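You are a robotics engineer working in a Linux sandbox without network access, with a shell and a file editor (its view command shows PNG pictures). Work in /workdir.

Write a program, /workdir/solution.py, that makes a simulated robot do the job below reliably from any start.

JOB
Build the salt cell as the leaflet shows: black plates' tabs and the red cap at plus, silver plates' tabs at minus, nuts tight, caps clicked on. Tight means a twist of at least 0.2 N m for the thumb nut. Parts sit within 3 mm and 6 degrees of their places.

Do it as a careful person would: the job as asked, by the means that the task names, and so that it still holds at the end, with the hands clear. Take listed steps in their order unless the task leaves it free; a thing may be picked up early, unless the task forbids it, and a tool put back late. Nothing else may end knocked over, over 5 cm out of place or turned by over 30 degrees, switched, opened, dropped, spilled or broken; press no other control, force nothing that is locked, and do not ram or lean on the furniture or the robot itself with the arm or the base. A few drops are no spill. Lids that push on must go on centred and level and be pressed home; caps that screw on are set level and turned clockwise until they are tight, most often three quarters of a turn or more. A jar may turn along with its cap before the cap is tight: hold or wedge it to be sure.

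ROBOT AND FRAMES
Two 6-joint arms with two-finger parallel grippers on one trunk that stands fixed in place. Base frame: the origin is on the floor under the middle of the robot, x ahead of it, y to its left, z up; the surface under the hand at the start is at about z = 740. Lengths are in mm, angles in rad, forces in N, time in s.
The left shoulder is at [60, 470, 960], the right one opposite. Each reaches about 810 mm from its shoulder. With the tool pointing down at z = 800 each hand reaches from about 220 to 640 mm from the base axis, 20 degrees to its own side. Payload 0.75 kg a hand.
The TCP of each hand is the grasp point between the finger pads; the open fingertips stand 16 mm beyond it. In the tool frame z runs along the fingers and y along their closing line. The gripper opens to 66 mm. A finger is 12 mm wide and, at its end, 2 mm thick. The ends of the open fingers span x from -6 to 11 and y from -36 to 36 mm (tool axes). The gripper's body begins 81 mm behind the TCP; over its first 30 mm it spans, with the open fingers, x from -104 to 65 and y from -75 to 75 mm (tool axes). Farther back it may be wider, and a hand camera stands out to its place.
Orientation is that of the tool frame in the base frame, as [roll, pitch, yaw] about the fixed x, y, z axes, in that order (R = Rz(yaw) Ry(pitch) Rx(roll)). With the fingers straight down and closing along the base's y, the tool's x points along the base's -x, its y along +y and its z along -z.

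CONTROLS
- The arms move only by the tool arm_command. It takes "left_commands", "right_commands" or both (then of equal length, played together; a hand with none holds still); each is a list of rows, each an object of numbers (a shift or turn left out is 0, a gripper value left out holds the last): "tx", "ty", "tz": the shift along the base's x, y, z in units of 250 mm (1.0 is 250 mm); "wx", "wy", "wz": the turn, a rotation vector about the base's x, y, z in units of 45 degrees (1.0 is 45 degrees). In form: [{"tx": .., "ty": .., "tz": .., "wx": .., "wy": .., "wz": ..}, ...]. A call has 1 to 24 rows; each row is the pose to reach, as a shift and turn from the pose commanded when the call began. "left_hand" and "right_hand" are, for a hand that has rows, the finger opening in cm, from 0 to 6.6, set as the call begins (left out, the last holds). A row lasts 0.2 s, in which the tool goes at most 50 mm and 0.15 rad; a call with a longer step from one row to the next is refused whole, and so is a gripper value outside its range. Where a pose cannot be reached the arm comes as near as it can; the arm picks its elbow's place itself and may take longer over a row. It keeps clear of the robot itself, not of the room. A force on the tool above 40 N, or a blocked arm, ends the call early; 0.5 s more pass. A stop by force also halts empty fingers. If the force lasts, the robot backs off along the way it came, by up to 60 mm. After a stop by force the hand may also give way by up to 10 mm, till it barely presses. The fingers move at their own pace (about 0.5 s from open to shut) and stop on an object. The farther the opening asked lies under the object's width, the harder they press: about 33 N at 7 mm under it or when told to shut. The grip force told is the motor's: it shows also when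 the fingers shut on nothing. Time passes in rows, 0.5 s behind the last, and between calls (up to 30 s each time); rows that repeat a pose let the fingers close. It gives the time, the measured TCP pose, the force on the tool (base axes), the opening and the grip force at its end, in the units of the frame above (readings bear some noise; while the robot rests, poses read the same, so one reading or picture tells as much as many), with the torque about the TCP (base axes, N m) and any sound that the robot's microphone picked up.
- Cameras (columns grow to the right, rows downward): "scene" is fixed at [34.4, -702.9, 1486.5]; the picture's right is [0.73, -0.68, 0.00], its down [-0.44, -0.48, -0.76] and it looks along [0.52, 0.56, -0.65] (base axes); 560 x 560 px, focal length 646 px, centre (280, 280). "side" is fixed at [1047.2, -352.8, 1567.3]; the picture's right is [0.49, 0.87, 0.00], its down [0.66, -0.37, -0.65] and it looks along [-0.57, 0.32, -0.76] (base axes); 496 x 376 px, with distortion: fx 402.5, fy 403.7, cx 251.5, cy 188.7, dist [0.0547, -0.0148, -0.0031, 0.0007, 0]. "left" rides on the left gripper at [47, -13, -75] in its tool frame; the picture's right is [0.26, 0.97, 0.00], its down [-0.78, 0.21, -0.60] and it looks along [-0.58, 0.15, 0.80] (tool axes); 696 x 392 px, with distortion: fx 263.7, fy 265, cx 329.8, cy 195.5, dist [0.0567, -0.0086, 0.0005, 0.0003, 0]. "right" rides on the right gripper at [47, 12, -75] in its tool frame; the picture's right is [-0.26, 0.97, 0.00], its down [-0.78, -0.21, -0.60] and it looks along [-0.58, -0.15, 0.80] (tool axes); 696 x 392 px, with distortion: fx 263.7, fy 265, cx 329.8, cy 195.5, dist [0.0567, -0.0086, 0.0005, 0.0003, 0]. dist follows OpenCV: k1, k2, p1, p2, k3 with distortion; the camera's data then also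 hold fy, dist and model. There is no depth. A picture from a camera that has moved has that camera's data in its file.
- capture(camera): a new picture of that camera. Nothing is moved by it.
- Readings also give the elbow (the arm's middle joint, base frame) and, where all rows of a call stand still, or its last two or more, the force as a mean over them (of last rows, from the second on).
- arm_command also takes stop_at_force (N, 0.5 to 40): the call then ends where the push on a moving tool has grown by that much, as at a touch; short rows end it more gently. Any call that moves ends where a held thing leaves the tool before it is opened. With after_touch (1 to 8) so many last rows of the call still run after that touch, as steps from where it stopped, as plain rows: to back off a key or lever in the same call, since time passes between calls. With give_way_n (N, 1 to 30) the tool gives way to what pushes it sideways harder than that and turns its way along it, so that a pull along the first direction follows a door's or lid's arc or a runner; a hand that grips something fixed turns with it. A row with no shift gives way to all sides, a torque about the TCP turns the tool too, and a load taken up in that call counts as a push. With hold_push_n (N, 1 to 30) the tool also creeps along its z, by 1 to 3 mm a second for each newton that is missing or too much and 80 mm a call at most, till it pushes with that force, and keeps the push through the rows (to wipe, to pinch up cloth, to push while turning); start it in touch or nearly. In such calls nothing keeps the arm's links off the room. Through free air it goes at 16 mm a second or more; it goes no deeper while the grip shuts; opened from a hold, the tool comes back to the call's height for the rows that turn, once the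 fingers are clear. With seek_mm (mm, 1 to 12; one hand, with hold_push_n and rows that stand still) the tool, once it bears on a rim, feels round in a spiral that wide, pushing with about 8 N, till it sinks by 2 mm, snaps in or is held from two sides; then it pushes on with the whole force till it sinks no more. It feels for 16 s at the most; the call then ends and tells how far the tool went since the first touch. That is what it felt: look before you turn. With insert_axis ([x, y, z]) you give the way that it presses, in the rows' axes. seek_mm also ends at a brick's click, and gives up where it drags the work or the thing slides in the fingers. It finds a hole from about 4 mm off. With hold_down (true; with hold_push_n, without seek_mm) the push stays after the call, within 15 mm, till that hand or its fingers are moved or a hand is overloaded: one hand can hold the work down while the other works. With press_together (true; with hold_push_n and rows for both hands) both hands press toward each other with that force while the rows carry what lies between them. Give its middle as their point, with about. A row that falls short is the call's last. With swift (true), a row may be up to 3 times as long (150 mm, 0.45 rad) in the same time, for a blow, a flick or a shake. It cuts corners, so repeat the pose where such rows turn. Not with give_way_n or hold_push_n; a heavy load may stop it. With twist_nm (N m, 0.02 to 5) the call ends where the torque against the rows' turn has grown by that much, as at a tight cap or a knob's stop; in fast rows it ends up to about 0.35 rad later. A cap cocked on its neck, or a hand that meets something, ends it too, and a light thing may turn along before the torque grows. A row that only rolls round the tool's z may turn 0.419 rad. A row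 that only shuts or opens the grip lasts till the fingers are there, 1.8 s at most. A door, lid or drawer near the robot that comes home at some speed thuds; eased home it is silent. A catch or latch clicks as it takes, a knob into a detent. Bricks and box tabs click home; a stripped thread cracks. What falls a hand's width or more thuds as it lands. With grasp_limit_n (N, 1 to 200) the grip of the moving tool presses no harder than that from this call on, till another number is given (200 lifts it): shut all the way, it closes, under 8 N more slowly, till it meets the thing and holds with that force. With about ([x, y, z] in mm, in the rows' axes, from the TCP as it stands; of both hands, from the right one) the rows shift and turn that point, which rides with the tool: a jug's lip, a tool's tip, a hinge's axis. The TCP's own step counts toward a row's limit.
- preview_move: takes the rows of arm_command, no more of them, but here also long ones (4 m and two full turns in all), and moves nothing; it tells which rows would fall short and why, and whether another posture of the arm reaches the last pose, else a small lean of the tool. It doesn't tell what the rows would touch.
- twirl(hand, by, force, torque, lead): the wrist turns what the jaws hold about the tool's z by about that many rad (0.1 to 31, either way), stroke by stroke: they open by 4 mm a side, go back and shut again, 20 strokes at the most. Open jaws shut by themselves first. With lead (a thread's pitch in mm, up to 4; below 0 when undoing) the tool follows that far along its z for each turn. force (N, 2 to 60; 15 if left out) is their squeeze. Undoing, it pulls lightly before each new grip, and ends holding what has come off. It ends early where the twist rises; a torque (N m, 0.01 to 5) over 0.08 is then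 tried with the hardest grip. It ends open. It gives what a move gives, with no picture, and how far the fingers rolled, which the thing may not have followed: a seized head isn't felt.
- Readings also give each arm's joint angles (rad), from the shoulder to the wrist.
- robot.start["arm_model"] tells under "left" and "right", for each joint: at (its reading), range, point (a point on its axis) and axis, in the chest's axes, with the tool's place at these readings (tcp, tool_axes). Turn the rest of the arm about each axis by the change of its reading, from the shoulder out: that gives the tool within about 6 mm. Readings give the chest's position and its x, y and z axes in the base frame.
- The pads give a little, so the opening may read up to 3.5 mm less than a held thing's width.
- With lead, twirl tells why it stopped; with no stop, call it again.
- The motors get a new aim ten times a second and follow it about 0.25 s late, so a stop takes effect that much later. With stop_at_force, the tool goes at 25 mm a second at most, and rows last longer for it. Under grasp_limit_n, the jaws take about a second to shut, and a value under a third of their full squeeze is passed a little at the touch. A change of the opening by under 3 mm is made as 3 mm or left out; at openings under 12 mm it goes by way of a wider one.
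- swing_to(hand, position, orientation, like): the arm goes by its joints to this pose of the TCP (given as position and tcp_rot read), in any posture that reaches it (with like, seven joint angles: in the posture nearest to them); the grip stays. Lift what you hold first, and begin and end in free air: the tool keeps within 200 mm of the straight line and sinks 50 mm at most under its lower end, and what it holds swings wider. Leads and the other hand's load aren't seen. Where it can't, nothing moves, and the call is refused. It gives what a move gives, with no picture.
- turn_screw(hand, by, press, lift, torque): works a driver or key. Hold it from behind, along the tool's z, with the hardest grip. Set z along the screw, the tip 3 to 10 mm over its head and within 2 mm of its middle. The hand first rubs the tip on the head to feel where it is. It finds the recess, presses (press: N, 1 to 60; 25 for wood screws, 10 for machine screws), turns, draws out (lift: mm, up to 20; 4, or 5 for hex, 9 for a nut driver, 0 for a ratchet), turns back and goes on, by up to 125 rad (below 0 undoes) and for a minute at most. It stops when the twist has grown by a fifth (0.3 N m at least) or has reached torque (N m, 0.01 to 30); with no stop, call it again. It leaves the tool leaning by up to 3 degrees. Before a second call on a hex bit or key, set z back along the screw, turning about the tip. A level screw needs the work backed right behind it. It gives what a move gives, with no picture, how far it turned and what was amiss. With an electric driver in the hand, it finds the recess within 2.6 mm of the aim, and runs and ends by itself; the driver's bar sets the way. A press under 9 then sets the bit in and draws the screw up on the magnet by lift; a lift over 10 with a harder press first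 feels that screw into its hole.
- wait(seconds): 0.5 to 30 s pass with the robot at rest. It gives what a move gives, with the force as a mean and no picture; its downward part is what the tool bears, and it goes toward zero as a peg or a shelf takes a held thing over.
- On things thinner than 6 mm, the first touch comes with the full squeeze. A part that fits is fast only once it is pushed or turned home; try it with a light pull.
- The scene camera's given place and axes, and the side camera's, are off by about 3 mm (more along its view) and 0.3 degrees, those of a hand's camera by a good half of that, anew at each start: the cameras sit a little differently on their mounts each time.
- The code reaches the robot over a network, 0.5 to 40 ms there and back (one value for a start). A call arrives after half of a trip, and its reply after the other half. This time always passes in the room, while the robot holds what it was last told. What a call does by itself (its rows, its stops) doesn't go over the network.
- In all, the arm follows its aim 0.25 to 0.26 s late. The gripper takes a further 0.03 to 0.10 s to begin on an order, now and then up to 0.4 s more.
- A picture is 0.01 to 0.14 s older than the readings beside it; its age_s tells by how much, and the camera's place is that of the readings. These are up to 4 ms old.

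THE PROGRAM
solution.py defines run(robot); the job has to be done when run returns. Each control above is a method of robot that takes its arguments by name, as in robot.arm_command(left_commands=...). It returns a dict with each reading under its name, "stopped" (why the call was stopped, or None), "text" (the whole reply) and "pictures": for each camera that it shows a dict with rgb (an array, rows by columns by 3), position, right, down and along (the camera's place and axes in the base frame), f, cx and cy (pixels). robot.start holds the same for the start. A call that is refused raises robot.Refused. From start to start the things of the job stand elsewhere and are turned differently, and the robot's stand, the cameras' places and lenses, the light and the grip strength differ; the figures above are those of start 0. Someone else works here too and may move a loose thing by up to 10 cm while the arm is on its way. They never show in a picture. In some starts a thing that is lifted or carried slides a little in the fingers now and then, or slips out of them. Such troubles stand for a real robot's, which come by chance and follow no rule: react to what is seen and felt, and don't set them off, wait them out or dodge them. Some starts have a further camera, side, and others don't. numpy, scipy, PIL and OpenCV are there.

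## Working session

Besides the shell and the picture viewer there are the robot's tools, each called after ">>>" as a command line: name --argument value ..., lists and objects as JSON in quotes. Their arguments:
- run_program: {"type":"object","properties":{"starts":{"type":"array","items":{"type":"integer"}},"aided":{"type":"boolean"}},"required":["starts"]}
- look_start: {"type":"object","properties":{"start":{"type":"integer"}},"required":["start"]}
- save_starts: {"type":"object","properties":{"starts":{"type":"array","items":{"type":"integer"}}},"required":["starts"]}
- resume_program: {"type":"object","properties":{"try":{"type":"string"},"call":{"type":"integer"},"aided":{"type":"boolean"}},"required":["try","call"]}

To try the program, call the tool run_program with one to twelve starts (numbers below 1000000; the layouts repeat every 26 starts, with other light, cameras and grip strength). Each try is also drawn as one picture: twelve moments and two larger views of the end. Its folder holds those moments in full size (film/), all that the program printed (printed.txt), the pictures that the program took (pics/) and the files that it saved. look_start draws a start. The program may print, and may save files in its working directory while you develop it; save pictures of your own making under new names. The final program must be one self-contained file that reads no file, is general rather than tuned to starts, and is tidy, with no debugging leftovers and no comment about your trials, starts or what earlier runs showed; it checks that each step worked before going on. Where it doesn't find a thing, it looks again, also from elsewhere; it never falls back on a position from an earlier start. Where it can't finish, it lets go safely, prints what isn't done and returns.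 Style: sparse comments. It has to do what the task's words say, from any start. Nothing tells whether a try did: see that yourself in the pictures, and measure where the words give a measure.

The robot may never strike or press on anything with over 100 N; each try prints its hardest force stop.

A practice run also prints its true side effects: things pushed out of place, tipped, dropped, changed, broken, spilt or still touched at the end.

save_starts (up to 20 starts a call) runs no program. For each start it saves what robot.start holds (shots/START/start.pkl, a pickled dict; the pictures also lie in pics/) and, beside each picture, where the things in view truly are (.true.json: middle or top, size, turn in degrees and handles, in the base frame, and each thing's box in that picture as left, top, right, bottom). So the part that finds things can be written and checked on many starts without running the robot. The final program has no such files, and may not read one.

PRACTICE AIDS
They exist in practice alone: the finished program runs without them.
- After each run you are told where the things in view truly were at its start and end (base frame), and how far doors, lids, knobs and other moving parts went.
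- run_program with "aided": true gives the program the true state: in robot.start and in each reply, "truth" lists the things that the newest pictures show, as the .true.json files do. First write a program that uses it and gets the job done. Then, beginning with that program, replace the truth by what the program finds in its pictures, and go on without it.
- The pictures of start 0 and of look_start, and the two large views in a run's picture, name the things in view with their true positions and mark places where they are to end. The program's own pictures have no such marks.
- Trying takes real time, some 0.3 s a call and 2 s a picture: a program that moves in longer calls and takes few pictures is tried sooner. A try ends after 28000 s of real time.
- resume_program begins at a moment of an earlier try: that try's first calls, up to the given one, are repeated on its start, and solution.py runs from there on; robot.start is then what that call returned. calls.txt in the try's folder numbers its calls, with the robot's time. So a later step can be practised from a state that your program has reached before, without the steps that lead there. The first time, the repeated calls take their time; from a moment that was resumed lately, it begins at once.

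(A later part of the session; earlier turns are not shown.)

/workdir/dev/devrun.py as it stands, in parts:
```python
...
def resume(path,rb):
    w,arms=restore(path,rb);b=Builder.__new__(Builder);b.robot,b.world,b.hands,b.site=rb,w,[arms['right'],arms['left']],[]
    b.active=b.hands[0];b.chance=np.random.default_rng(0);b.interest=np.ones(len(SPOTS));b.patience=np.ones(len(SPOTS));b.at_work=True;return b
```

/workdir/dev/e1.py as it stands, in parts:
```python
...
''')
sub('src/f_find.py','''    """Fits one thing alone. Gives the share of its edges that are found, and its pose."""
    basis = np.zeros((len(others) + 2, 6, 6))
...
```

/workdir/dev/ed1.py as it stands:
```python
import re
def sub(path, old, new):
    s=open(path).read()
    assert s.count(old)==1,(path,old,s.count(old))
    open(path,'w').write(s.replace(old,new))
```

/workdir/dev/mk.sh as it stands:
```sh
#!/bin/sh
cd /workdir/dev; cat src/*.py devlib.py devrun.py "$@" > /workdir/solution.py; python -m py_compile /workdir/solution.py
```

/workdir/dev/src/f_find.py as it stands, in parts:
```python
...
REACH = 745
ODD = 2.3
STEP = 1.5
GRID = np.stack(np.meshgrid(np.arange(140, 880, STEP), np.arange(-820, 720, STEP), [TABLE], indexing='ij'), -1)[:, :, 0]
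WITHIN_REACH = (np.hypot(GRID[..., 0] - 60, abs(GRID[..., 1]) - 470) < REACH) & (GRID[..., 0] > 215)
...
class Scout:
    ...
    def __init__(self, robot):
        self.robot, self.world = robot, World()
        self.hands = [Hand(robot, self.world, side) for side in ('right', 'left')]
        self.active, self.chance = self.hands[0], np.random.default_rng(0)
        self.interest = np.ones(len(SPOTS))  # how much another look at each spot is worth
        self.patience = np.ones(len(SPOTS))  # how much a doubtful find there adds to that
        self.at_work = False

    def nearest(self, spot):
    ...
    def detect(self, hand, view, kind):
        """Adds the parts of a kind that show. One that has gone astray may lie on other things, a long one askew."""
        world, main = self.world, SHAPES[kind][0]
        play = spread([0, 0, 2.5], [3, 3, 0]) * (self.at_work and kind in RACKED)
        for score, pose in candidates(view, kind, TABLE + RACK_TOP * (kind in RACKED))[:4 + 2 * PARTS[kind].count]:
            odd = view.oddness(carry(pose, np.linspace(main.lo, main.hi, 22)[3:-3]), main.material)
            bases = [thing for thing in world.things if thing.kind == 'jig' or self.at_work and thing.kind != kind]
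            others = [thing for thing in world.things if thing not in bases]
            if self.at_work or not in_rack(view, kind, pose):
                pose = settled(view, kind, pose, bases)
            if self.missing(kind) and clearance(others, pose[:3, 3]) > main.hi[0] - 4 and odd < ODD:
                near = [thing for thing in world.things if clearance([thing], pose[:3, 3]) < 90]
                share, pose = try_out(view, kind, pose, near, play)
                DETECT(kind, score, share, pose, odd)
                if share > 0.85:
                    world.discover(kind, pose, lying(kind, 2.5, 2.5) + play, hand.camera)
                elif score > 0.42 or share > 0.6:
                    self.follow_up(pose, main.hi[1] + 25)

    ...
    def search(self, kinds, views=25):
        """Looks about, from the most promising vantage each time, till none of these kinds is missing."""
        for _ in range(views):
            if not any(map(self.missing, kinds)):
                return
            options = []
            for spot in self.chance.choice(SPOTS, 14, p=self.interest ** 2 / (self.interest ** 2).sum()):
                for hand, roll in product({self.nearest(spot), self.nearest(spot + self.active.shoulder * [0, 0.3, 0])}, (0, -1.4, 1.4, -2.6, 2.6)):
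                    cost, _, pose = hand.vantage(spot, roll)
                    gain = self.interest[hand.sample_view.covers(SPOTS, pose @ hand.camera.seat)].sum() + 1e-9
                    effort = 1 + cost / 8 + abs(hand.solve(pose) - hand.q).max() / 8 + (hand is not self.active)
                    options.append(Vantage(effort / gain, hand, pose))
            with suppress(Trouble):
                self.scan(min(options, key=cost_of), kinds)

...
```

>>> run_program --starts '[9,10,11,12]' --aided true

```text
start 9: the program ran to its end; ended at 834 s after 433 calls; force stops 0; side effects: none; picture: runs/039_start9/film.png
truly, at the start (base frame, mm): anode plate middle [599.0, 345.0, 755.0], turned 156.0 degrees; spacer ring middle [338.0, 20.0, 744.0], turned 115.0 degrees; spacer ring middle [351.0, -320.0, 744.0], turned 10.0 degrees; cathode plate middle [581.0, -270.0, 755.0], turned 180.0 degrees; spacer ring middle [395.0, 184.0, 744.0], turned 65.0 degrees; spacer ring middle [371.0, -443.0, 744.0], turned 179.0 degrees; anode plate middle [566.0, 271.0, 755.0], turned 156.0 degrees; spacer ring middle [382.0, 230.0, 744.0], turned 169.0 degrees; spacer ring middle [528.0, -547.0, 744.0], turned -57.0 degrees; cathode plate middle [581.0, -350.0, 755.0], turned 180.0 degrees; spacer ring middle [641.0, 94.0, 744.0], turned -16.0 degrees; spacer ring middle [418.0, -179.0, 744.0], turned -144.0 degrees; anode plate middle [534.0, 198.0, 755.0], turned 156.0 degrees; clamp bar middle [570.0, -430.0, 758.0], turned 0.0 degrees; thumb nut middle [414.0, -104.0, 747.0], turned -18.0 degrees; thumb nut middle [360.0, -156.0, 747.0], turned 171.0 degrees
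truly, at the end (base frame, mm): anode plate middle [599.0, 345.0, 755.0], turned 156.0 degrees; spacer ring middle [419.0, 1.0, 744.0], turned 100.0 degrees; spacer ring middle [351.0, -320.0, 744.0], turned 10.0 degrees; cathode plate middle [550.0, -88.0, 771.0], turned -90.0 degrees; spacer ring middle [395.0, 184.0, 744.0], turned 65.0 degrees; spacer ring middle [371.0, -443.0, 744.0], turned 179.0 degrees; anode plate middle [549.0, -88.0, 773.0], turned -90.0 degrees; spacer ring middle [382.0, 230.0, 744.0], turned 169.0 degrees; spacer ring middle [528.0, -547.0, 744.0], turned -57.0 degrees; cathode plate middle [586.0, -350.0, 755.0], turned 173.0 degrees; spacer ring middle [641.0, 94.0, 744.0], turned -16.0 degrees; spacer ring middle [418.0, -179.0, 744.0], turned -144.0 degrees; anode plate middle [551.0, -88.0, 769.0], turned -90.0 degrees; clamp bar middle [321.0, 121.0, 744.0], turned 90.0 degrees; thumb nut middle [414.0, -104.0, 747.0], turned -18.0 degrees; thumb nut middle [360.0, -156.0, 747.0], turned 171.0 degrees
67 TROUBLE the black plate slipped out of the fingers
101 TROUBLE the silver plate slipped out of the fingers
  STOP 131 stopped in row 5 (right hand): the held thing left the tool; the commanded pose is now the measured one
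131 TROUBLE the silver plate slipped out of the fingers
209 TROUBLE no silver plate is to be found
262 TROUBLE no silver plate is to be found
321 TROUBLE no silver plate is to be found
408 TROUBLE the black plate slipped out of the fingers
real 791 cpu 141 pics 171

start 10: the program ran to its end; ended at 419 s after 209 calls; force stops 0; side effects: none; picture: runs/039_start10/film.png
truly, at the start (base frame, mm): anode plate middle [554.0, 289.0, 755.0], turned -174.0 degrees; spacer ring middle [448.0, 99.0, 744.0], turned 52.0 degrees; spacer ring middle [332.0, 19.0, 744.0], turned -56.0 degrees; cathode plate middle [579.0, -298.0, 755.0], turned -159.0 degrees; spacer ring middle [536.0, 417.0, 744.0], turned 149.0 degrees; spacer ring middle [399.0, 6.0, 744.0], turned 52.0 degrees; anode plate middle [562.0, 209.0, 755.0], turned -174.0 degrees; spacer ring middle [671.0, 387.0, 744.0], turned -123.0 degrees; spacer ring middle [399.0, -140.0, 744.0], turned -114.0 degrees; cathode plate middle [609.0, -372.0, 755.0], turned -159.0 degrees; spacer ring middle [401.0, 45.0, 744.0], turned 144.0 degrees; spacer ring middle [270.0, -407.0, 744.0], turned -149.0 degrees; anode plate middle [570.0, 130.0, 755.0], turned -174.0 degrees; clamp bar middle [627.0, -451.0, 758.0], turned 21.0 degrees; thumb nut middle [331.0, -147.0, 747.0], turned -142.0 degrees; thumb nut middle [466.0, -226.0, 747.0], turned -125.0 degrees
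truly, at the end (base frame, mm): anode plate middle [554.0, 289.0, 755.0], turned -174.0 degrees; spacer ring middle [448.0, 99.0, 744.0], turned 52.0 degrees; spacer ring middle [332.0, 19.0, 744.0], turned -56.0 degrees; cathode plate middle [591.0, -303.0, 755.0], turned -157.0 degrees; spacer ring middle [536.0, 417.0, 744.0], turned 149.0 degrees; spacer ring middle [399.0, 6.0, 744.0], turned 52.0 degrees; anode plate middle [548.0, -90.0, 773.0], turned -90.0 degrees; spacer ring middle [671.0, 387.0, 744.0], turned -123.0 degrees; spacer ring middle [399.0, -140.0, 744.0], turned -114.0 degrees; cathode plate middle [550.0, -89.0, 771.0], turned -90.0 degrees; spacer ring middle [401.0, 45.0, 744.0], turned 144.0 degrees; spacer ring middle [270.0, -407.0, 744.0], turned -149.0 degrees; anode plate middle [548.0, -90.0, 769.0], turned -90.0 degrees; clamp bar middle [354.0, 122.0, 744.0], turned 45.0 degrees; thumb nut middle [331.0, -147.0, 747.0], turned -142.0 degrees; thumb nut middle [466.0, -226.0, 747.0], turned -125.0 degrees
55 TROUBLE the black plate slipped out of the fingers
91 TROUBLE the silver plate slipped out of the fingers
123 TROUBLE the silver plate was missed
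182 TROUBLE the black plate slipped out of the fingers
real 422 cpu 65 pics 69

start 11: the program ran to its end; ended at 334 s after 177 calls; force stops 0; side effects: none; picture: runs/039_start11/film.png
truly, at the start (base frame, mm): anode plate middle [559.0, 236.0, 755.0], turned 177.0 degrees; spacer ring middle [660.0, -202.0, 744.0], turned 85.0 degrees; spacer ring middle [416.0, 43.0, 744.0], turned 60.0 degrees; cathode plate middle [557.0, -399.0, 755.0], turned 166.0 degrees; spacer ring middle [263.0, -57.0, 744.0], turned -122.0 degrees; spacer ring middle [397.0, -175.0, 744.0], turned 123.0 degrees; anode plate middle [555.0, 156.0, 755.0], turned 177.0 degrees; spacer ring middle [371.0, 49.0, 744.0], turned -147.0 degrees; spacer ring middle [439.0, -207.0, 744.0], turned -19.0 degrees; cathode plate middle [537.0, -477.0, 755.0], turned 166.0 degrees; spacer ring middle [331.0, -127.0, 744.0], turned 60.0 degrees; spacer ring middle [400.0, -123.0, 744.0], turned -86.0 degrees; anode plate middle [551.0, 76.0, 755.0], turned 177.0 degrees; clamp bar middle [507.0, -552.0, 758.0], turned -14.0 degrees; thumb nut middle [338.0, -48.0, 747.0], turned 162.0 degrees; thumb nut middle [338.0, -210.0, 747.0], turned -15.0 degrees
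truly, at the end (base frame, mm): anode plate middle [559.0, 236.0, 755.0], turned 177.0 degrees; spacer ring middle [660.0, -202.0, 744.0], turned 85.0 degrees; spacer ring middle [416.0, 43.0, 744.0], turned 60.0 degrees; cathode plate middle [550.0, -188.0, 771.0], turned -90.0 degrees; spacer ring middle [263.0, -57.0, 744.0], turned -122.0 degrees; spacer ring middle [397.0, -175.0, 744.0], turned 123.0 degrees; anode plate middle [549.0, -188.0, 773.0], turned -90.0 degrees; spacer ring middle [371.0, 49.0, 744.0], turned -147.0 degrees; spacer ring middle [439.0, -207.0, 744.0], turned -19.0 degrees; cathode plate middle [537.0, -477.0, 755.0], turned 166.0 degrees; spacer ring middle [331.0, -127.0, 744.0], turned 60.0 degrees; spacer ring middle [400.0, -123.0, 744.0], turned -86.0 degrees; anode plate middle [549.0, -188.0, 769.0], turned -90.0 degrees; clamp bar middle [259.0, 166.0, 744.0], turned -74.0 degrees; thumb nut middle [338.0, -48.0, 747.0], turned 162.0 degrees; thumb nut middle [338.0, -210.0, 747.0], turned -15.0 degrees
62 TROUBLE the black plate slipped out of the fingers
109 TROUBLE the silver plate slipped out of the fingers
142 TROUBLE the black plate slipped out of the fingers
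real 339 cpu 41 pics 53

start 12: the program ran to its end; ended at 362 s after 186 calls; force stops 0; side effects: none; picture: runs/039_start12/film.png
truly, at the start (base frame, mm): anode plate middle [614.0, 295.0, 755.0], turned -170.0 degrees; spacer ring middle [548.0, 374.0, 744.0], turned 122.0 degrees; spacer ring middle [416.0, -342.0, 744.0], turned -16.0 degrees; cathode plate middle [526.0, -291.0, 755.0], turned -177.0 degrees; spacer ring middle [378.0, 199.0, 744.0], turned -145.0 degrees; spacer ring middle [275.0, -215.0, 744.0], turned -152.0 degrees; anode plate middle [629.0, 216.0, 755.0], turned -170.0 degrees; spacer ring middle [479.0, 220.0, 744.0], turned 175.0 degrees; spacer ring middle [413.0, -163.0, 744.0], turned -92.0 degrees; cathode plate middle [531.0, -371.0, 755.0], turned -177.0 degrees; spacer ring middle [432.0, 11.0, 744.0], turned -30.0 degrees; spacer ring middle [312.0, -393.0, 744.0], turned 138.0 degrees; anode plate middle [643.0, 137.0, 755.0], turned -170.0 degrees; clamp bar middle [524.0, -451.0, 758.0], turned 3.0 degrees; thumb nut middle [447.0, -39.0, 747.0], turned -100.0 degrees; thumb nut middle [421.0, -104.0, 747.0], turned 127.0 degrees
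truly, at the end (base frame, mm): anode plate middle [614.0, 295.0, 755.0], turned -170.0 degrees; spacer ring middle [548.0, 374.0, 744.0], turned 122.0 degrees; spacer ring middle [416.0, -342.0, 744.0], turned -16.0 degrees; cathode plate middle [549.0, -89.0, 771.0], turned -90.0 degrees; spacer ring middle [378.0, 199.0, 744.0], turned -145.0 degrees; spacer ring middle [275.0, -215.0, 744.0], turned -152.0 degrees; anode plate middle [549.0, -89.0, 773.0], turned -90.0 degrees; spacer ring middle [479.0, 220.0, 744.0], turned 175.0 degrees; spacer ring middle [413.0, -163.0, 744.0], turned -92.0 degrees; cathode plate middle [531.0, -371.0, 755.0], turned -177.0 degrees; spacer ring middle [432.0, 11.0, 744.0], turned -30.0 degrees; spacer ring middle [312.0, -393.0, 744.0], turned 138.0 degrees; anode plate middle [549.0, -88.0, 769.0], turned -91.0 degrees; clamp bar middle [271.0, 142.0, 744.0], turned -90.0 degrees; thumb nut middle [447.0, -39.0, 747.0], turned -100.0 degrees; thumb nut middle [421.0, -104.0, 747.0], turned 127.0 degrees
   76 heard thud
78 TROUBLE the black plate slipped out of the fingers
   114 heard thud
116 TROUBLE the silver plate slipped out of the fingers
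   148 heard thud
150 TROUBLE the black plate slipped out of the fingers
real 369 cpu 52 pics 59
```

```bash
cd /workdir/runs; for s in 9 10 11 12; do echo == $s; sed -n '/survey/,$p' 039_start$s/log.txt | grep -v "poke\| on \| low \|confirm" | cut -c1-135; done
```

```text
== 9
  31   78 p13 survey [ 541.36 -100.67  740.16] []
  31   78 p13 PICK right ring [330.  20. 740.] -> [410.   0. 740.] cost 0.1 tilt 36 under
  36   92 p14 down 1.2 [0.33 1.42 1.22]
  38   94 p14 held 16.1 [ 1.26 -0.    0.68  0.    0.2   0.  ]
  44  101 p16 PICK right bar [ 562. -431.  754.] -> [310. 120. 740.] cost 5.2 tilt 12 under
  47  107 p17 down -2.1 [-3.77 -2.05 -2.05]
  49  110 p17 held 27.4 [-3.25  0.   -1.67 -0.   -0.35  0.  ]
  55  120 p19 PICK left black plate [517. 202. 754.] -> [312. 121. 748.] cost 2.4 tilt 12 under
  60  137 p20 down 0.7 [0.07 0.41 0.71]
  63  140 p21 inhand 0.9855072463768116 [-0.17 -0.53  0.03  0.16 -0.19  0.47]
  63  140 p21 held 49.4 [-0.27 -0.53  0.47  0.16 -0.37  0.47]
  64  144 p21 DROP [311. 121. 779.]
  67  148 p21 TROUBLE the black plate slipped out of the fingers
  69  150 p22 det black plate 0.35 0.91 [310. 118. 751.]
  69  150 p22 PICK right black plate [310. 118. 751.] -> [ 542. -101.  768.] cost 0.9 tilt 29 top
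  74  162 p23 down 0.6 [-0.24 -0.    0.65]
  77  165 p24 inhand 0.9147835711303905 [ 2.16 -0.09  0.13  0.09  0.88 -0.2 ]
  77  165 p24 held 49.4 [-0.14 -0.09  0.33  0.09  0.65 -0.2 ]
  89  179 p28 PICK right silver plate [ 562. -271.  754.] -> [ 541. -101.  770.] cost 4.0 tilt 20 top
  94  197 p29 down 0.2 [ 0.46 -0.78  0.22]
  97  200 p30 inhand 0.988235349753041 [ 0.76 -0.21  0.56  0.1   0.58 -0.53]
  97  200 p30 held 49.4 [-0.04 -0.21  0.17  0.09  0.32 -0.53]
  98  202 p30 DROP [ 559. -324.  788.]
 101  206 p30 TROUBLE the silver plate slipped out of the fingers
 113  223 p36 det silver plate 0.54 0.68 [ 562. -352.  754.]
 113  223 p36 det silver plate 0.48 0.88 [ 559. -324.  756.]
 125  238 p42 PICK right silver plate [ 559. -325.  756.] -> [ 542. -102.  770.] cost 2.5 tilt 36 top
 129  245 p43 down 2.9 [1.24 0.94 2.39]
 131  249 p43 TROUBLE the silver plate slipped out of the fingers
 133  252 p44 det silver plate 0.49 0.68 [ 565. -351.  755.]
 133  252 p44 det silver plate 0.46 0.78 [ 557. -327.  757.]
 135  254 p45 det silver plate 0.41 0.68 [ 565. -351.  754.]
 135  254 p45 det silver plate 0.36 0.72 [ 557. -326.  755.]
 137  256 p46 det silver plate 0.51 0.68 [ 565. -351.  755.]
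 137  256 p46 det silver plate 0.48 0.83 [ 557. -327.  756.]
 139  259 p47 det silver plate 0.49 0.68 [ 565. -351.  755.]
 139  259 p47 det silver plate 0.46 0.82 [ 557. -326.  756.]
 141  261 p48 det silver plate 0.53 0.68 [ 566. -351.  754.]
 141  261 p48 det silver plate 0.49 0.84 [ 557. -325.  755.]
 147  270 p51 det silver plate 0.43 0.68 [ 566. -351.  755.]
 147  270 p51 det silver plate 0.39 0.75 [ 557. -326.  755.]
 149  273 p52 det silver plate 0.51 0.68 [ 566. -351.  754.]
 149  273 p52 det silver plate 0.48 0.81 [ 557. -326.  755.]
 151  275 p53 det silver plate 0.49 0.68 [ 565. -351.  754.]
 151  275 p53 det silver plate 0.47 0.81 [ 557. -326.  755.]
 155  281 p55 det silver plate 0.46 0.68 [ 565. -351.  754.]
 155  281 p55 det silver plate 0.44 0.78 [ 557. -326.  755.]
 157  284 p56 det silver plate 0.50 0.68 [ 566. -351.  754.]
 157  284 p56 det silver plate 0.47 0.83 [ 557. -326.  756.]
 175  318 p64 det silver plate 0.49 0.67 [ 565. -351.  755.]
 175  318 p64 det silver plate 0.47 0.80 [ 557. -327.  757.]
 179  328 p66 det silver plate 0.48 0.67 [ 565. -351.  754.]
 179  328 p66 det silver plate 0.45 0.82 [ 557. -326.  755.]
 203  384 p77 det silver plate 0.25 0.61 [ 789. -359.  738.]
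 209  391 p80 TROUBLE no silver plate is to be found
 211  397 p81 det silver plate 0.52 0.75 [ 557. -324.  754.]
 237  444 p93 det silver plate 0.47 0.70 [ 557. -326.  756.]
 245  461 p97 det silver plate 0.60 0.66 [ 567. -350.  753.]
 249  471 p99 det silver plate 0.40 0.79 [ 557. -326.  756.]
 249  471 p99 det silver plate 0.40 0.69 [ 566. -351.  754.]
 262  498 p105 TROUBLE no silver plate is to be found
 275  521 p111 det silver plate 0.49 0.68 [ 566. -351.  754.]
 275  521 p111 det silver plate 0.47 0.80 [ 557. -326.  755.]
 303  588 p122 det silver plate 0.46 0.69 [ 566. -351.  754.]
 321  630 p130 TROUBLE no silver plate is to be found
 336  655 p137 det silver plate 0.54 0.87 [ 557. -326.  756.]
 376  745 p155 PICK right silver plate [ 557. -326.  756.] -> [ 541. -101.  771.] cost 2.2 tilt 42 top
 380  755 p156 down 0.2 [-1.05  0.06  0.24]
 383  758 p157 inhand 0.9995655802021104 [ 0.39 -0.18  0.54  0.35  0.4  -0.21]
 383  758 p157 held 49.0 [ 1.07 -0.18  1.35  0.35  0.45 -0.21]
 397  778 p161 PICK left black plate [548. 276. 754.] -> [312. 120. 748.] cost 2.2 tilt 12 under
 401  786 p162 down 1.4 [0.43 0.36 1.4 ]
 404  789 p163 inhand 0.9927007299270073 [-0.13 -0.38  0.12 -0.28 -0.08  0.42]
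 404  789 p163 held 49.4 [ 0.35 -0.38  1.31 -0.28 -0.18  0.42]
 405  793 p163 DROP [311. 123. 781.]
 408  797 p163 TROUBLE the black plate slipped out of the fingers
 410  799 p164 det black plate 0.35 0.91 [312. 119. 751.]
 410  799 p164 PICK right black plate [312. 119. 751.] -> [ 541. -101.  773.] cost 2.2 tilt 29 top
 414  811 p165 down 1.6 [0.62 0.71 1.57]
 417  814 p166 inhand 0.9993802947215275 [ 1.71 -0.46  0.32  0.3  -0.21 -0.53]
 417  814 p166 held 49.0 [-1.4  -0.46  1.31  0.3  -0.71 -0.53]
== 10
  32   84 p14 survey [ 546.01 -101.01  740.06] []
  32   84 p14 PICK right bar [ 624. -452.  754.] -> [350. 120. 740.] cost 2.5 tilt 22 under
  36   95 p15 down 0.1 [-0.3   1.03  0.13]
  38   98 p15 held 27.4 [-0.63  0.   -0.57 -0.   -0.3  -0.  ]
  44  108 p17 PICK left black plate [556. 128. 754.] -> [350. 121. 748.] cost 0.5 tilt 36 under
  48  120 p18 down -0.1 [ 0.13  1.07 -0.09]
  51  123 p19 inhand 0.9319380049942656 [-0.38 -0.16  0.31  0.15 -0.03  0.14]
  51  123 p19 held 49.0 [ 0.19 -0.16 -0.54  0.15  0.04  0.14]
  52  126 p19 DROP [349. 121. 781.]
  55  130 p19 TROUBLE the black plate slipped out of the fingers
  59  135 p21 det black plate 0.26 0.95 [347. 122. 747.]
  59  135 p21 PICK right black plate [347. 122. 747.] -> [ 547. -100.  768.] cost 1.7 tilt 29 top
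  64  153 p22 down -1.0 [ 0.07 -0.94 -1.03]
  67  156 p23 inhand 0.7771396376957054 [ 1.15  0.28 -0.14 -0.08  0.67  0.28]
  67  156 p23 held 49.0 [-1.    0.28 -0.82 -0.08 -0.    0.28]
  81  179 p27 PICK right silver plate [ 596. -378.  754.] -> [ 546. -101.  770.] cost 4.9 tilt 20 top
  84  185 p28 down -1.5 [-2.14  0.25 -1.51]
  87  188 p29 inhand 0.9832622188042353 [ 0.24  0.42  0.2  -0.25  0.1   0.45]
  87  188 p29 held 49.5 [ 2.61  0.42 -1.09 -0.25  0.4   0.45]
  88  190 p29 DROP [ 603. -317.  826.]
  91  193 p29 TROUBLE the silver plate slipped out of the fingers
 116  239 p41 PICK right silver plate [ 567. -302.  754.] -> [350. 121. 748.] cost 7.7 tilt 22 under
 120  249 p42 down 3.5 [ 2.82 -0.21  3.1 ]
 123  255 p42 TROUBLE the silver plate was missed
 125  257 p43 det silver plate 0.55 0.91 [ 601. -288.  754.]
 149  309 p54 PICK right silver plate [ 600. -288.  756.] -> [ 546. -101.  770.] cost 3.8 tilt 12 top
 154  323 p55 down 2.9 [2.01 0.67 2.89]
 157  326 p56 wide silver plate 0.43 0.91 [ 1.04  4.27 -0.51]
 157  326 p56 inhand 0.9076004267027822 [ 4.08  1.05  1.41 -0.75 -0.31  0.81]
 157  326 p56 held 49.2 [ 0.47  1.05  4.07 -0.75 -0.74  0.82]
 170  341 p60 PICK left black plate [548. 208. 754.] -> [350. 121. 748.] cost 0.8 tilt 49 under
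 175  353 p61 down -0.2 [-1.21  0.14 -0.18]
 178  356 p62 inhand 0.8940277756195854 [-0.06  0.02  0.27  0.09 -0.03 -0.12]
 178  356 p62 held 49.5 [-0.53  0.02  0.67  0.09  0.21 -0.12]
 179  358 p62 DROP [349. 122. 779.]
 182  363 p62 TROUBLE the black plate slipped out of the fingers
 184  366 p63 det black plate 0.26 0.94 [348. 121. 748.]
 184  366 p63 PICK right black plate [348. 121. 748.] -> [ 546. -101.  772.] cost 3.5 tilt 35 top
 191  390 p64 down 2.2 [ 0.3   0.55 -0.61]
 194  393 p65 inhand 0.7295563976004816 [ 0.46  0.18 -0.57  0.   -0.17  0.05]
 194  393 p65 held 49.5 [ 0.4   0.18 -1.44  0.   -0.34  0.05]
== 11
  35   92 p15 survey [ 554.44 -209.3   740.17] []
  35   92 p15 PICK right bar [ 507. -560.  754.] -> [270. 160. 740.] cost 7.9 tilt 20 top
  39  105 p16 down 0.5 [-0.47 -0.82  0.47]
  41  108 p16 held 27.2 [-0.52  0.   -0.03 -0.   -0.32  0.  ]
  48  120 p18 PICK left black plate [548.  68. 754.] -> [269. 161. 748.] cost 1.3 tilt 35 top
  55  144 p19 down -1.8 [-0.12  1.58 -1.8 ]
  58  147 p20 inhand 0.9301939527573705 [ 0.38  0.42 -0.   -0.14  0.28  0.35]
  58  147 p20 held 49.3 [ 1.05  0.42 -1.75 -0.14  0.24  0.35]
  59  150 p20 DROP [418. 170. 777.]
  62  153 p20 TROUBLE the black plate slipped out of the fingers
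  64  156 p21 det black plate 0.45 1.00 [419. 171. 741.]
  64  156 p21 PICK left black plate [419. 171. 741.] -> [269. 161. 748.] cost 0.3 tilt 12 top
  68  163 p22 down 1.9 [0.06 0.59 1.81]
  71  165 p23 inhand 0.8499496265887518 [-0.21 -0.11  0.15  0.09  0.12 -0.39]
  71  165 p23 held 49.3 [-0.44 -0.11  1.95  0.09  0.24 -0.39]
  77  173 p25 PICK right black plate [269. 163. 748.] -> [ 555. -209.  768.] cost 0.4 tilt 39 top
  81  183 p26 down 1.4 [-0.59  0.24  1.39]
  84  186 p27 inhand 0.8850067909970051 [ 0.47 -0.03  0.24 -0.34  0.16  0.06]
  84  186 p27 held 49.0 [-1.27 -0.03  0.51 -0.34 -0.03  0.06]
  97  202 p31 PICK right silver plate [ 549. -406.  754.] -> [ 554. -209.  770.] cost 3.1 tilt 12 top
 102  220 p32 down 0.8 [-0.4  -1.63  0.83]
 105  222 p33 inhand 0.9850746268656716 [-0.08 -0.59  0.13  0.4   0.68 -0.83]
 105  222 p33 held 49.3 [-0.05 -0.59 -0.18  0.4   0.83 -0.83]
 106  224 p33 DROP [ 550. -424.  824.]
 109  229 p33 TROUBLE the silver plate slipped out of the fingers
 111  231 p34 det silver plate 0.73 1.00 [ 550. -423.  755.]
 111  231 p34 PICK right silver plate [ 550. -423.  755.] -> [ 555. -209.  770.] cost 1.3 tilt 41 top
 114  237 p35 down 0.6 [0.77 0.46 0.59]
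 117  240 p36 inhand 1.0 [-0.07  0.45  0.49 -0.49  0.8   0.54]
 117  240 p36 held 49.0 [-0.63  0.45  0.45 -0.49  0.83  0.54]
 130  259 p40 PICK left black plate [554. 148. 754.] -> [269. 161. 748.] cost 1.1 tilt 28 top
 135  272 p41 down 0.6 [0.02 0.52 0.59]
 138  275 p42 inhand 0.9855947013065713 [ 0.54  0.25  0.01  0.07  0.58 -0.08]
 138  275 p42 held 49.1 [-0.93  0.25  0.4   0.07  0.46 -0.08]
 139  278 p42 DROP [419. 190. 779.]
 142  282 p42 TROUBLE the black plate slipped out of the fingers
 144  284 p43 det black plate 0.45 1.00 [418. 188. 740.]
 144  284 p43 PICK left black plate [418. 188. 740.] -> [269. 161. 748.] cost 0.3 tilt 12 top
 148  291 p44 down 2.3 [ 1.89 -1.54  2.41]
 151  294 p45 inhand 0.8284754831985648 [ 0.22 -0.08 -0.09  0.14  0.05 -0.56]
 151  294 p45 held 49.3 [ 0.69 -0.08  2.68  0.14  0.08 -0.56]
 157  301 p47 PICK right black plate [268. 162. 748.] -> [ 554. -209.  773.] cost 0.3 tilt 39 top
 161  312 p48 down 0.4 [-0.26 -0.1   0.41]
 164  315 p49 inhand 0.9057725662982726 [ 1.    0.05  0.29 -0.28  0.48  0.02]
 164  315 p49 held 49.0 [-0.63  0.05  0.3  -0.28  0.17  0.02]
== 12
  53  138 p22 survey [ 546.54 -105.35  740.15] []
  53  138 p22 PICK right bar [ 518. -457.  754.] -> [270. 140. 740.] cost 2.9 tilt 20 top
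  57  147 p23 down 0.5 [-0.32 -0.06  0.47]
  59  150 p23 held 27.2 [-0.65 -0.   -0.46 -0.   -0.03 -0.  ]
  65  160 p25 PICK left black plate [630. 130. 754.] -> [270. 139. 748.] cost 2.3 tilt 39 top
  71  184 p26 down 1.7 [ 0.42 -0.49  1.7 ]
  74  186 p27 inhand 0.839400353921537 [-0.06 -0.31 -0.37  0.46  0.45 -0.86]
  74  186 p27 held 49.0 [-1.26 -0.31  0.89  0.46  0.21 -0.86]
  75  192 p27 DROP [270. 137. 878.]
  78  195 p27 TROUBLE the black plate slipped out of the fingers
  82  200 p29 det black plate 0.32 0.75 [270. 136. 748.]
  86  205 p31 det black plate 0.35 0.95 [270. 137. 749.]
  86  205 p31 PICK right black plate [270. 137. 749.] -> [ 546. -105.  768.] cost 1.1 tilt 20 top
  90  215 p32 down 1.1 [-1.5   1.03  1.05]
  93  218 p33 inhand 0.7111923011110441 [ 1.81  0.4   0.31 -0.32 -0.44  0.76]
  93  218 p33 held 49.2 [-1.52  0.4   0.79 -0.31 -0.97  0.76]
 105  232 p37 PICK right silver plate [ 511. -297.  754.] -> [ 545. -106.  770.] cost 5.5 tilt 12 top
 109  246 p38 down -3.1 [-4.41 -0.56 -3.08]
 112  248 p39 inhand 0.9685062218860666 [ 0.68 -0.03 -0.05  0.27  0.4  -0.14]
 112  248 p39 held 49.2 [ 4.58 -0.03 -2.54  0.27  0.68 -0.14]
 113  250 p39 DROP [ 511. -305.  856.]
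 116  254 p39 TROUBLE the silver plate slipped out of the fingers
 118  256 p40 det silver plate 0.64 1.00 [ 511. -304.  754.]
 118  256 p40 PICK right silver plate [ 511. -304.  754.] -> [ 545. -106.  770.] cost 4.6 tilt 42 top
 121  263 p41 down 0.4 [0.06 1.25 0.36]
 124  266 p42 inhand 0.9660755546960741 [ 0.07  0.45  0.5  -0.51  0.13  0.49]
 124  266 p42 held 49.0 [-0.43  0.45  0.42 -0.51 -0.02  0.49]
 138  287 p46 PICK left black plate [618. 210. 754.] -> [269. 139. 748.] cost 1.0 tilt 35 top
 143  300 p47 down 1.5 [-1.04 -0.43  1.53]
 146  302 p48 inhand 0.7485074119212567 [ 0.65 -0.11 -0.26  0.08  0.13 -0.39]
 146  302 p48 held 49.2 [ 0.53 -0.11  1.5   0.08  0.13 -0.39]
 147  304 p48 DROP [614. 208. 898.]
 150  308 p48 TROUBLE the black plate slipped out of the fingers
 152  310 p49 det black plate 0.49 0.99 [615. 207. 755.]
 152  310 p49 PICK left black plate [615. 207. 755.] -> [269. 140. 748.] cost 1.3 tilt 28 top
 155  316 p50 down 0.4 [0.63 0.49 0.35]
 158  319 p51 inhand 0.8137723084446852 [ 0.59  0.14  0.1  -0.28  0.22 -0.26]
 158  319 p51 held 49.0 [-1.64  0.14  0.09 -0.28 -0.02 -0.26]
 164  329 p53 PICK right black plate [269. 138. 748.] -> [ 546. -106.  772.] cost 1.1 tilt 28 top
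 169  341 p54 down 1.8 [-0.44  1.09 -0.28]
 172  344 p55 inhand 0.8809143009938976 [ 1.    0.35 -0.59 -0.1   0.05  0.21]
 172  344 p55 held 49.2 [ 0.19  0.35 -1.82 -0.1   0.03  0.21]
```

```bash
cd /workdir/dev; cat > e5.py <<'E'
from ed1 import sub
sub('src/f_find.py','''                if share > 0.85:
''','''                if share > self.proof:
''')
sub('src/f_find.py','''        self.at_work = False
''','''        self.proof = PROOF
        self.at_work = False
''')
sub('src/f_find.py','''        for _ in range(views):
            if not any(map(self.missing, kinds)):
                return
''','''        for number in range(views):
            if not any(map(self.missing, kinds)):
                return
            self.proof = PROOF - 0.01 * min(number, 10) * self.at_work
''')
sub('src/f_find.py','''ODD = 2.3
''','''ODD = 2.3
PROOF = 0.85  # the share of a part's edges that has to show; less for one that has fallen among others
''')
sub('devrun.py','b.at_work=True;','b.at_work=True;b.proof=PROOF;')
E
python e5.py; sh mk.sh xh2.py xf.py
```

```text
(no output)
```

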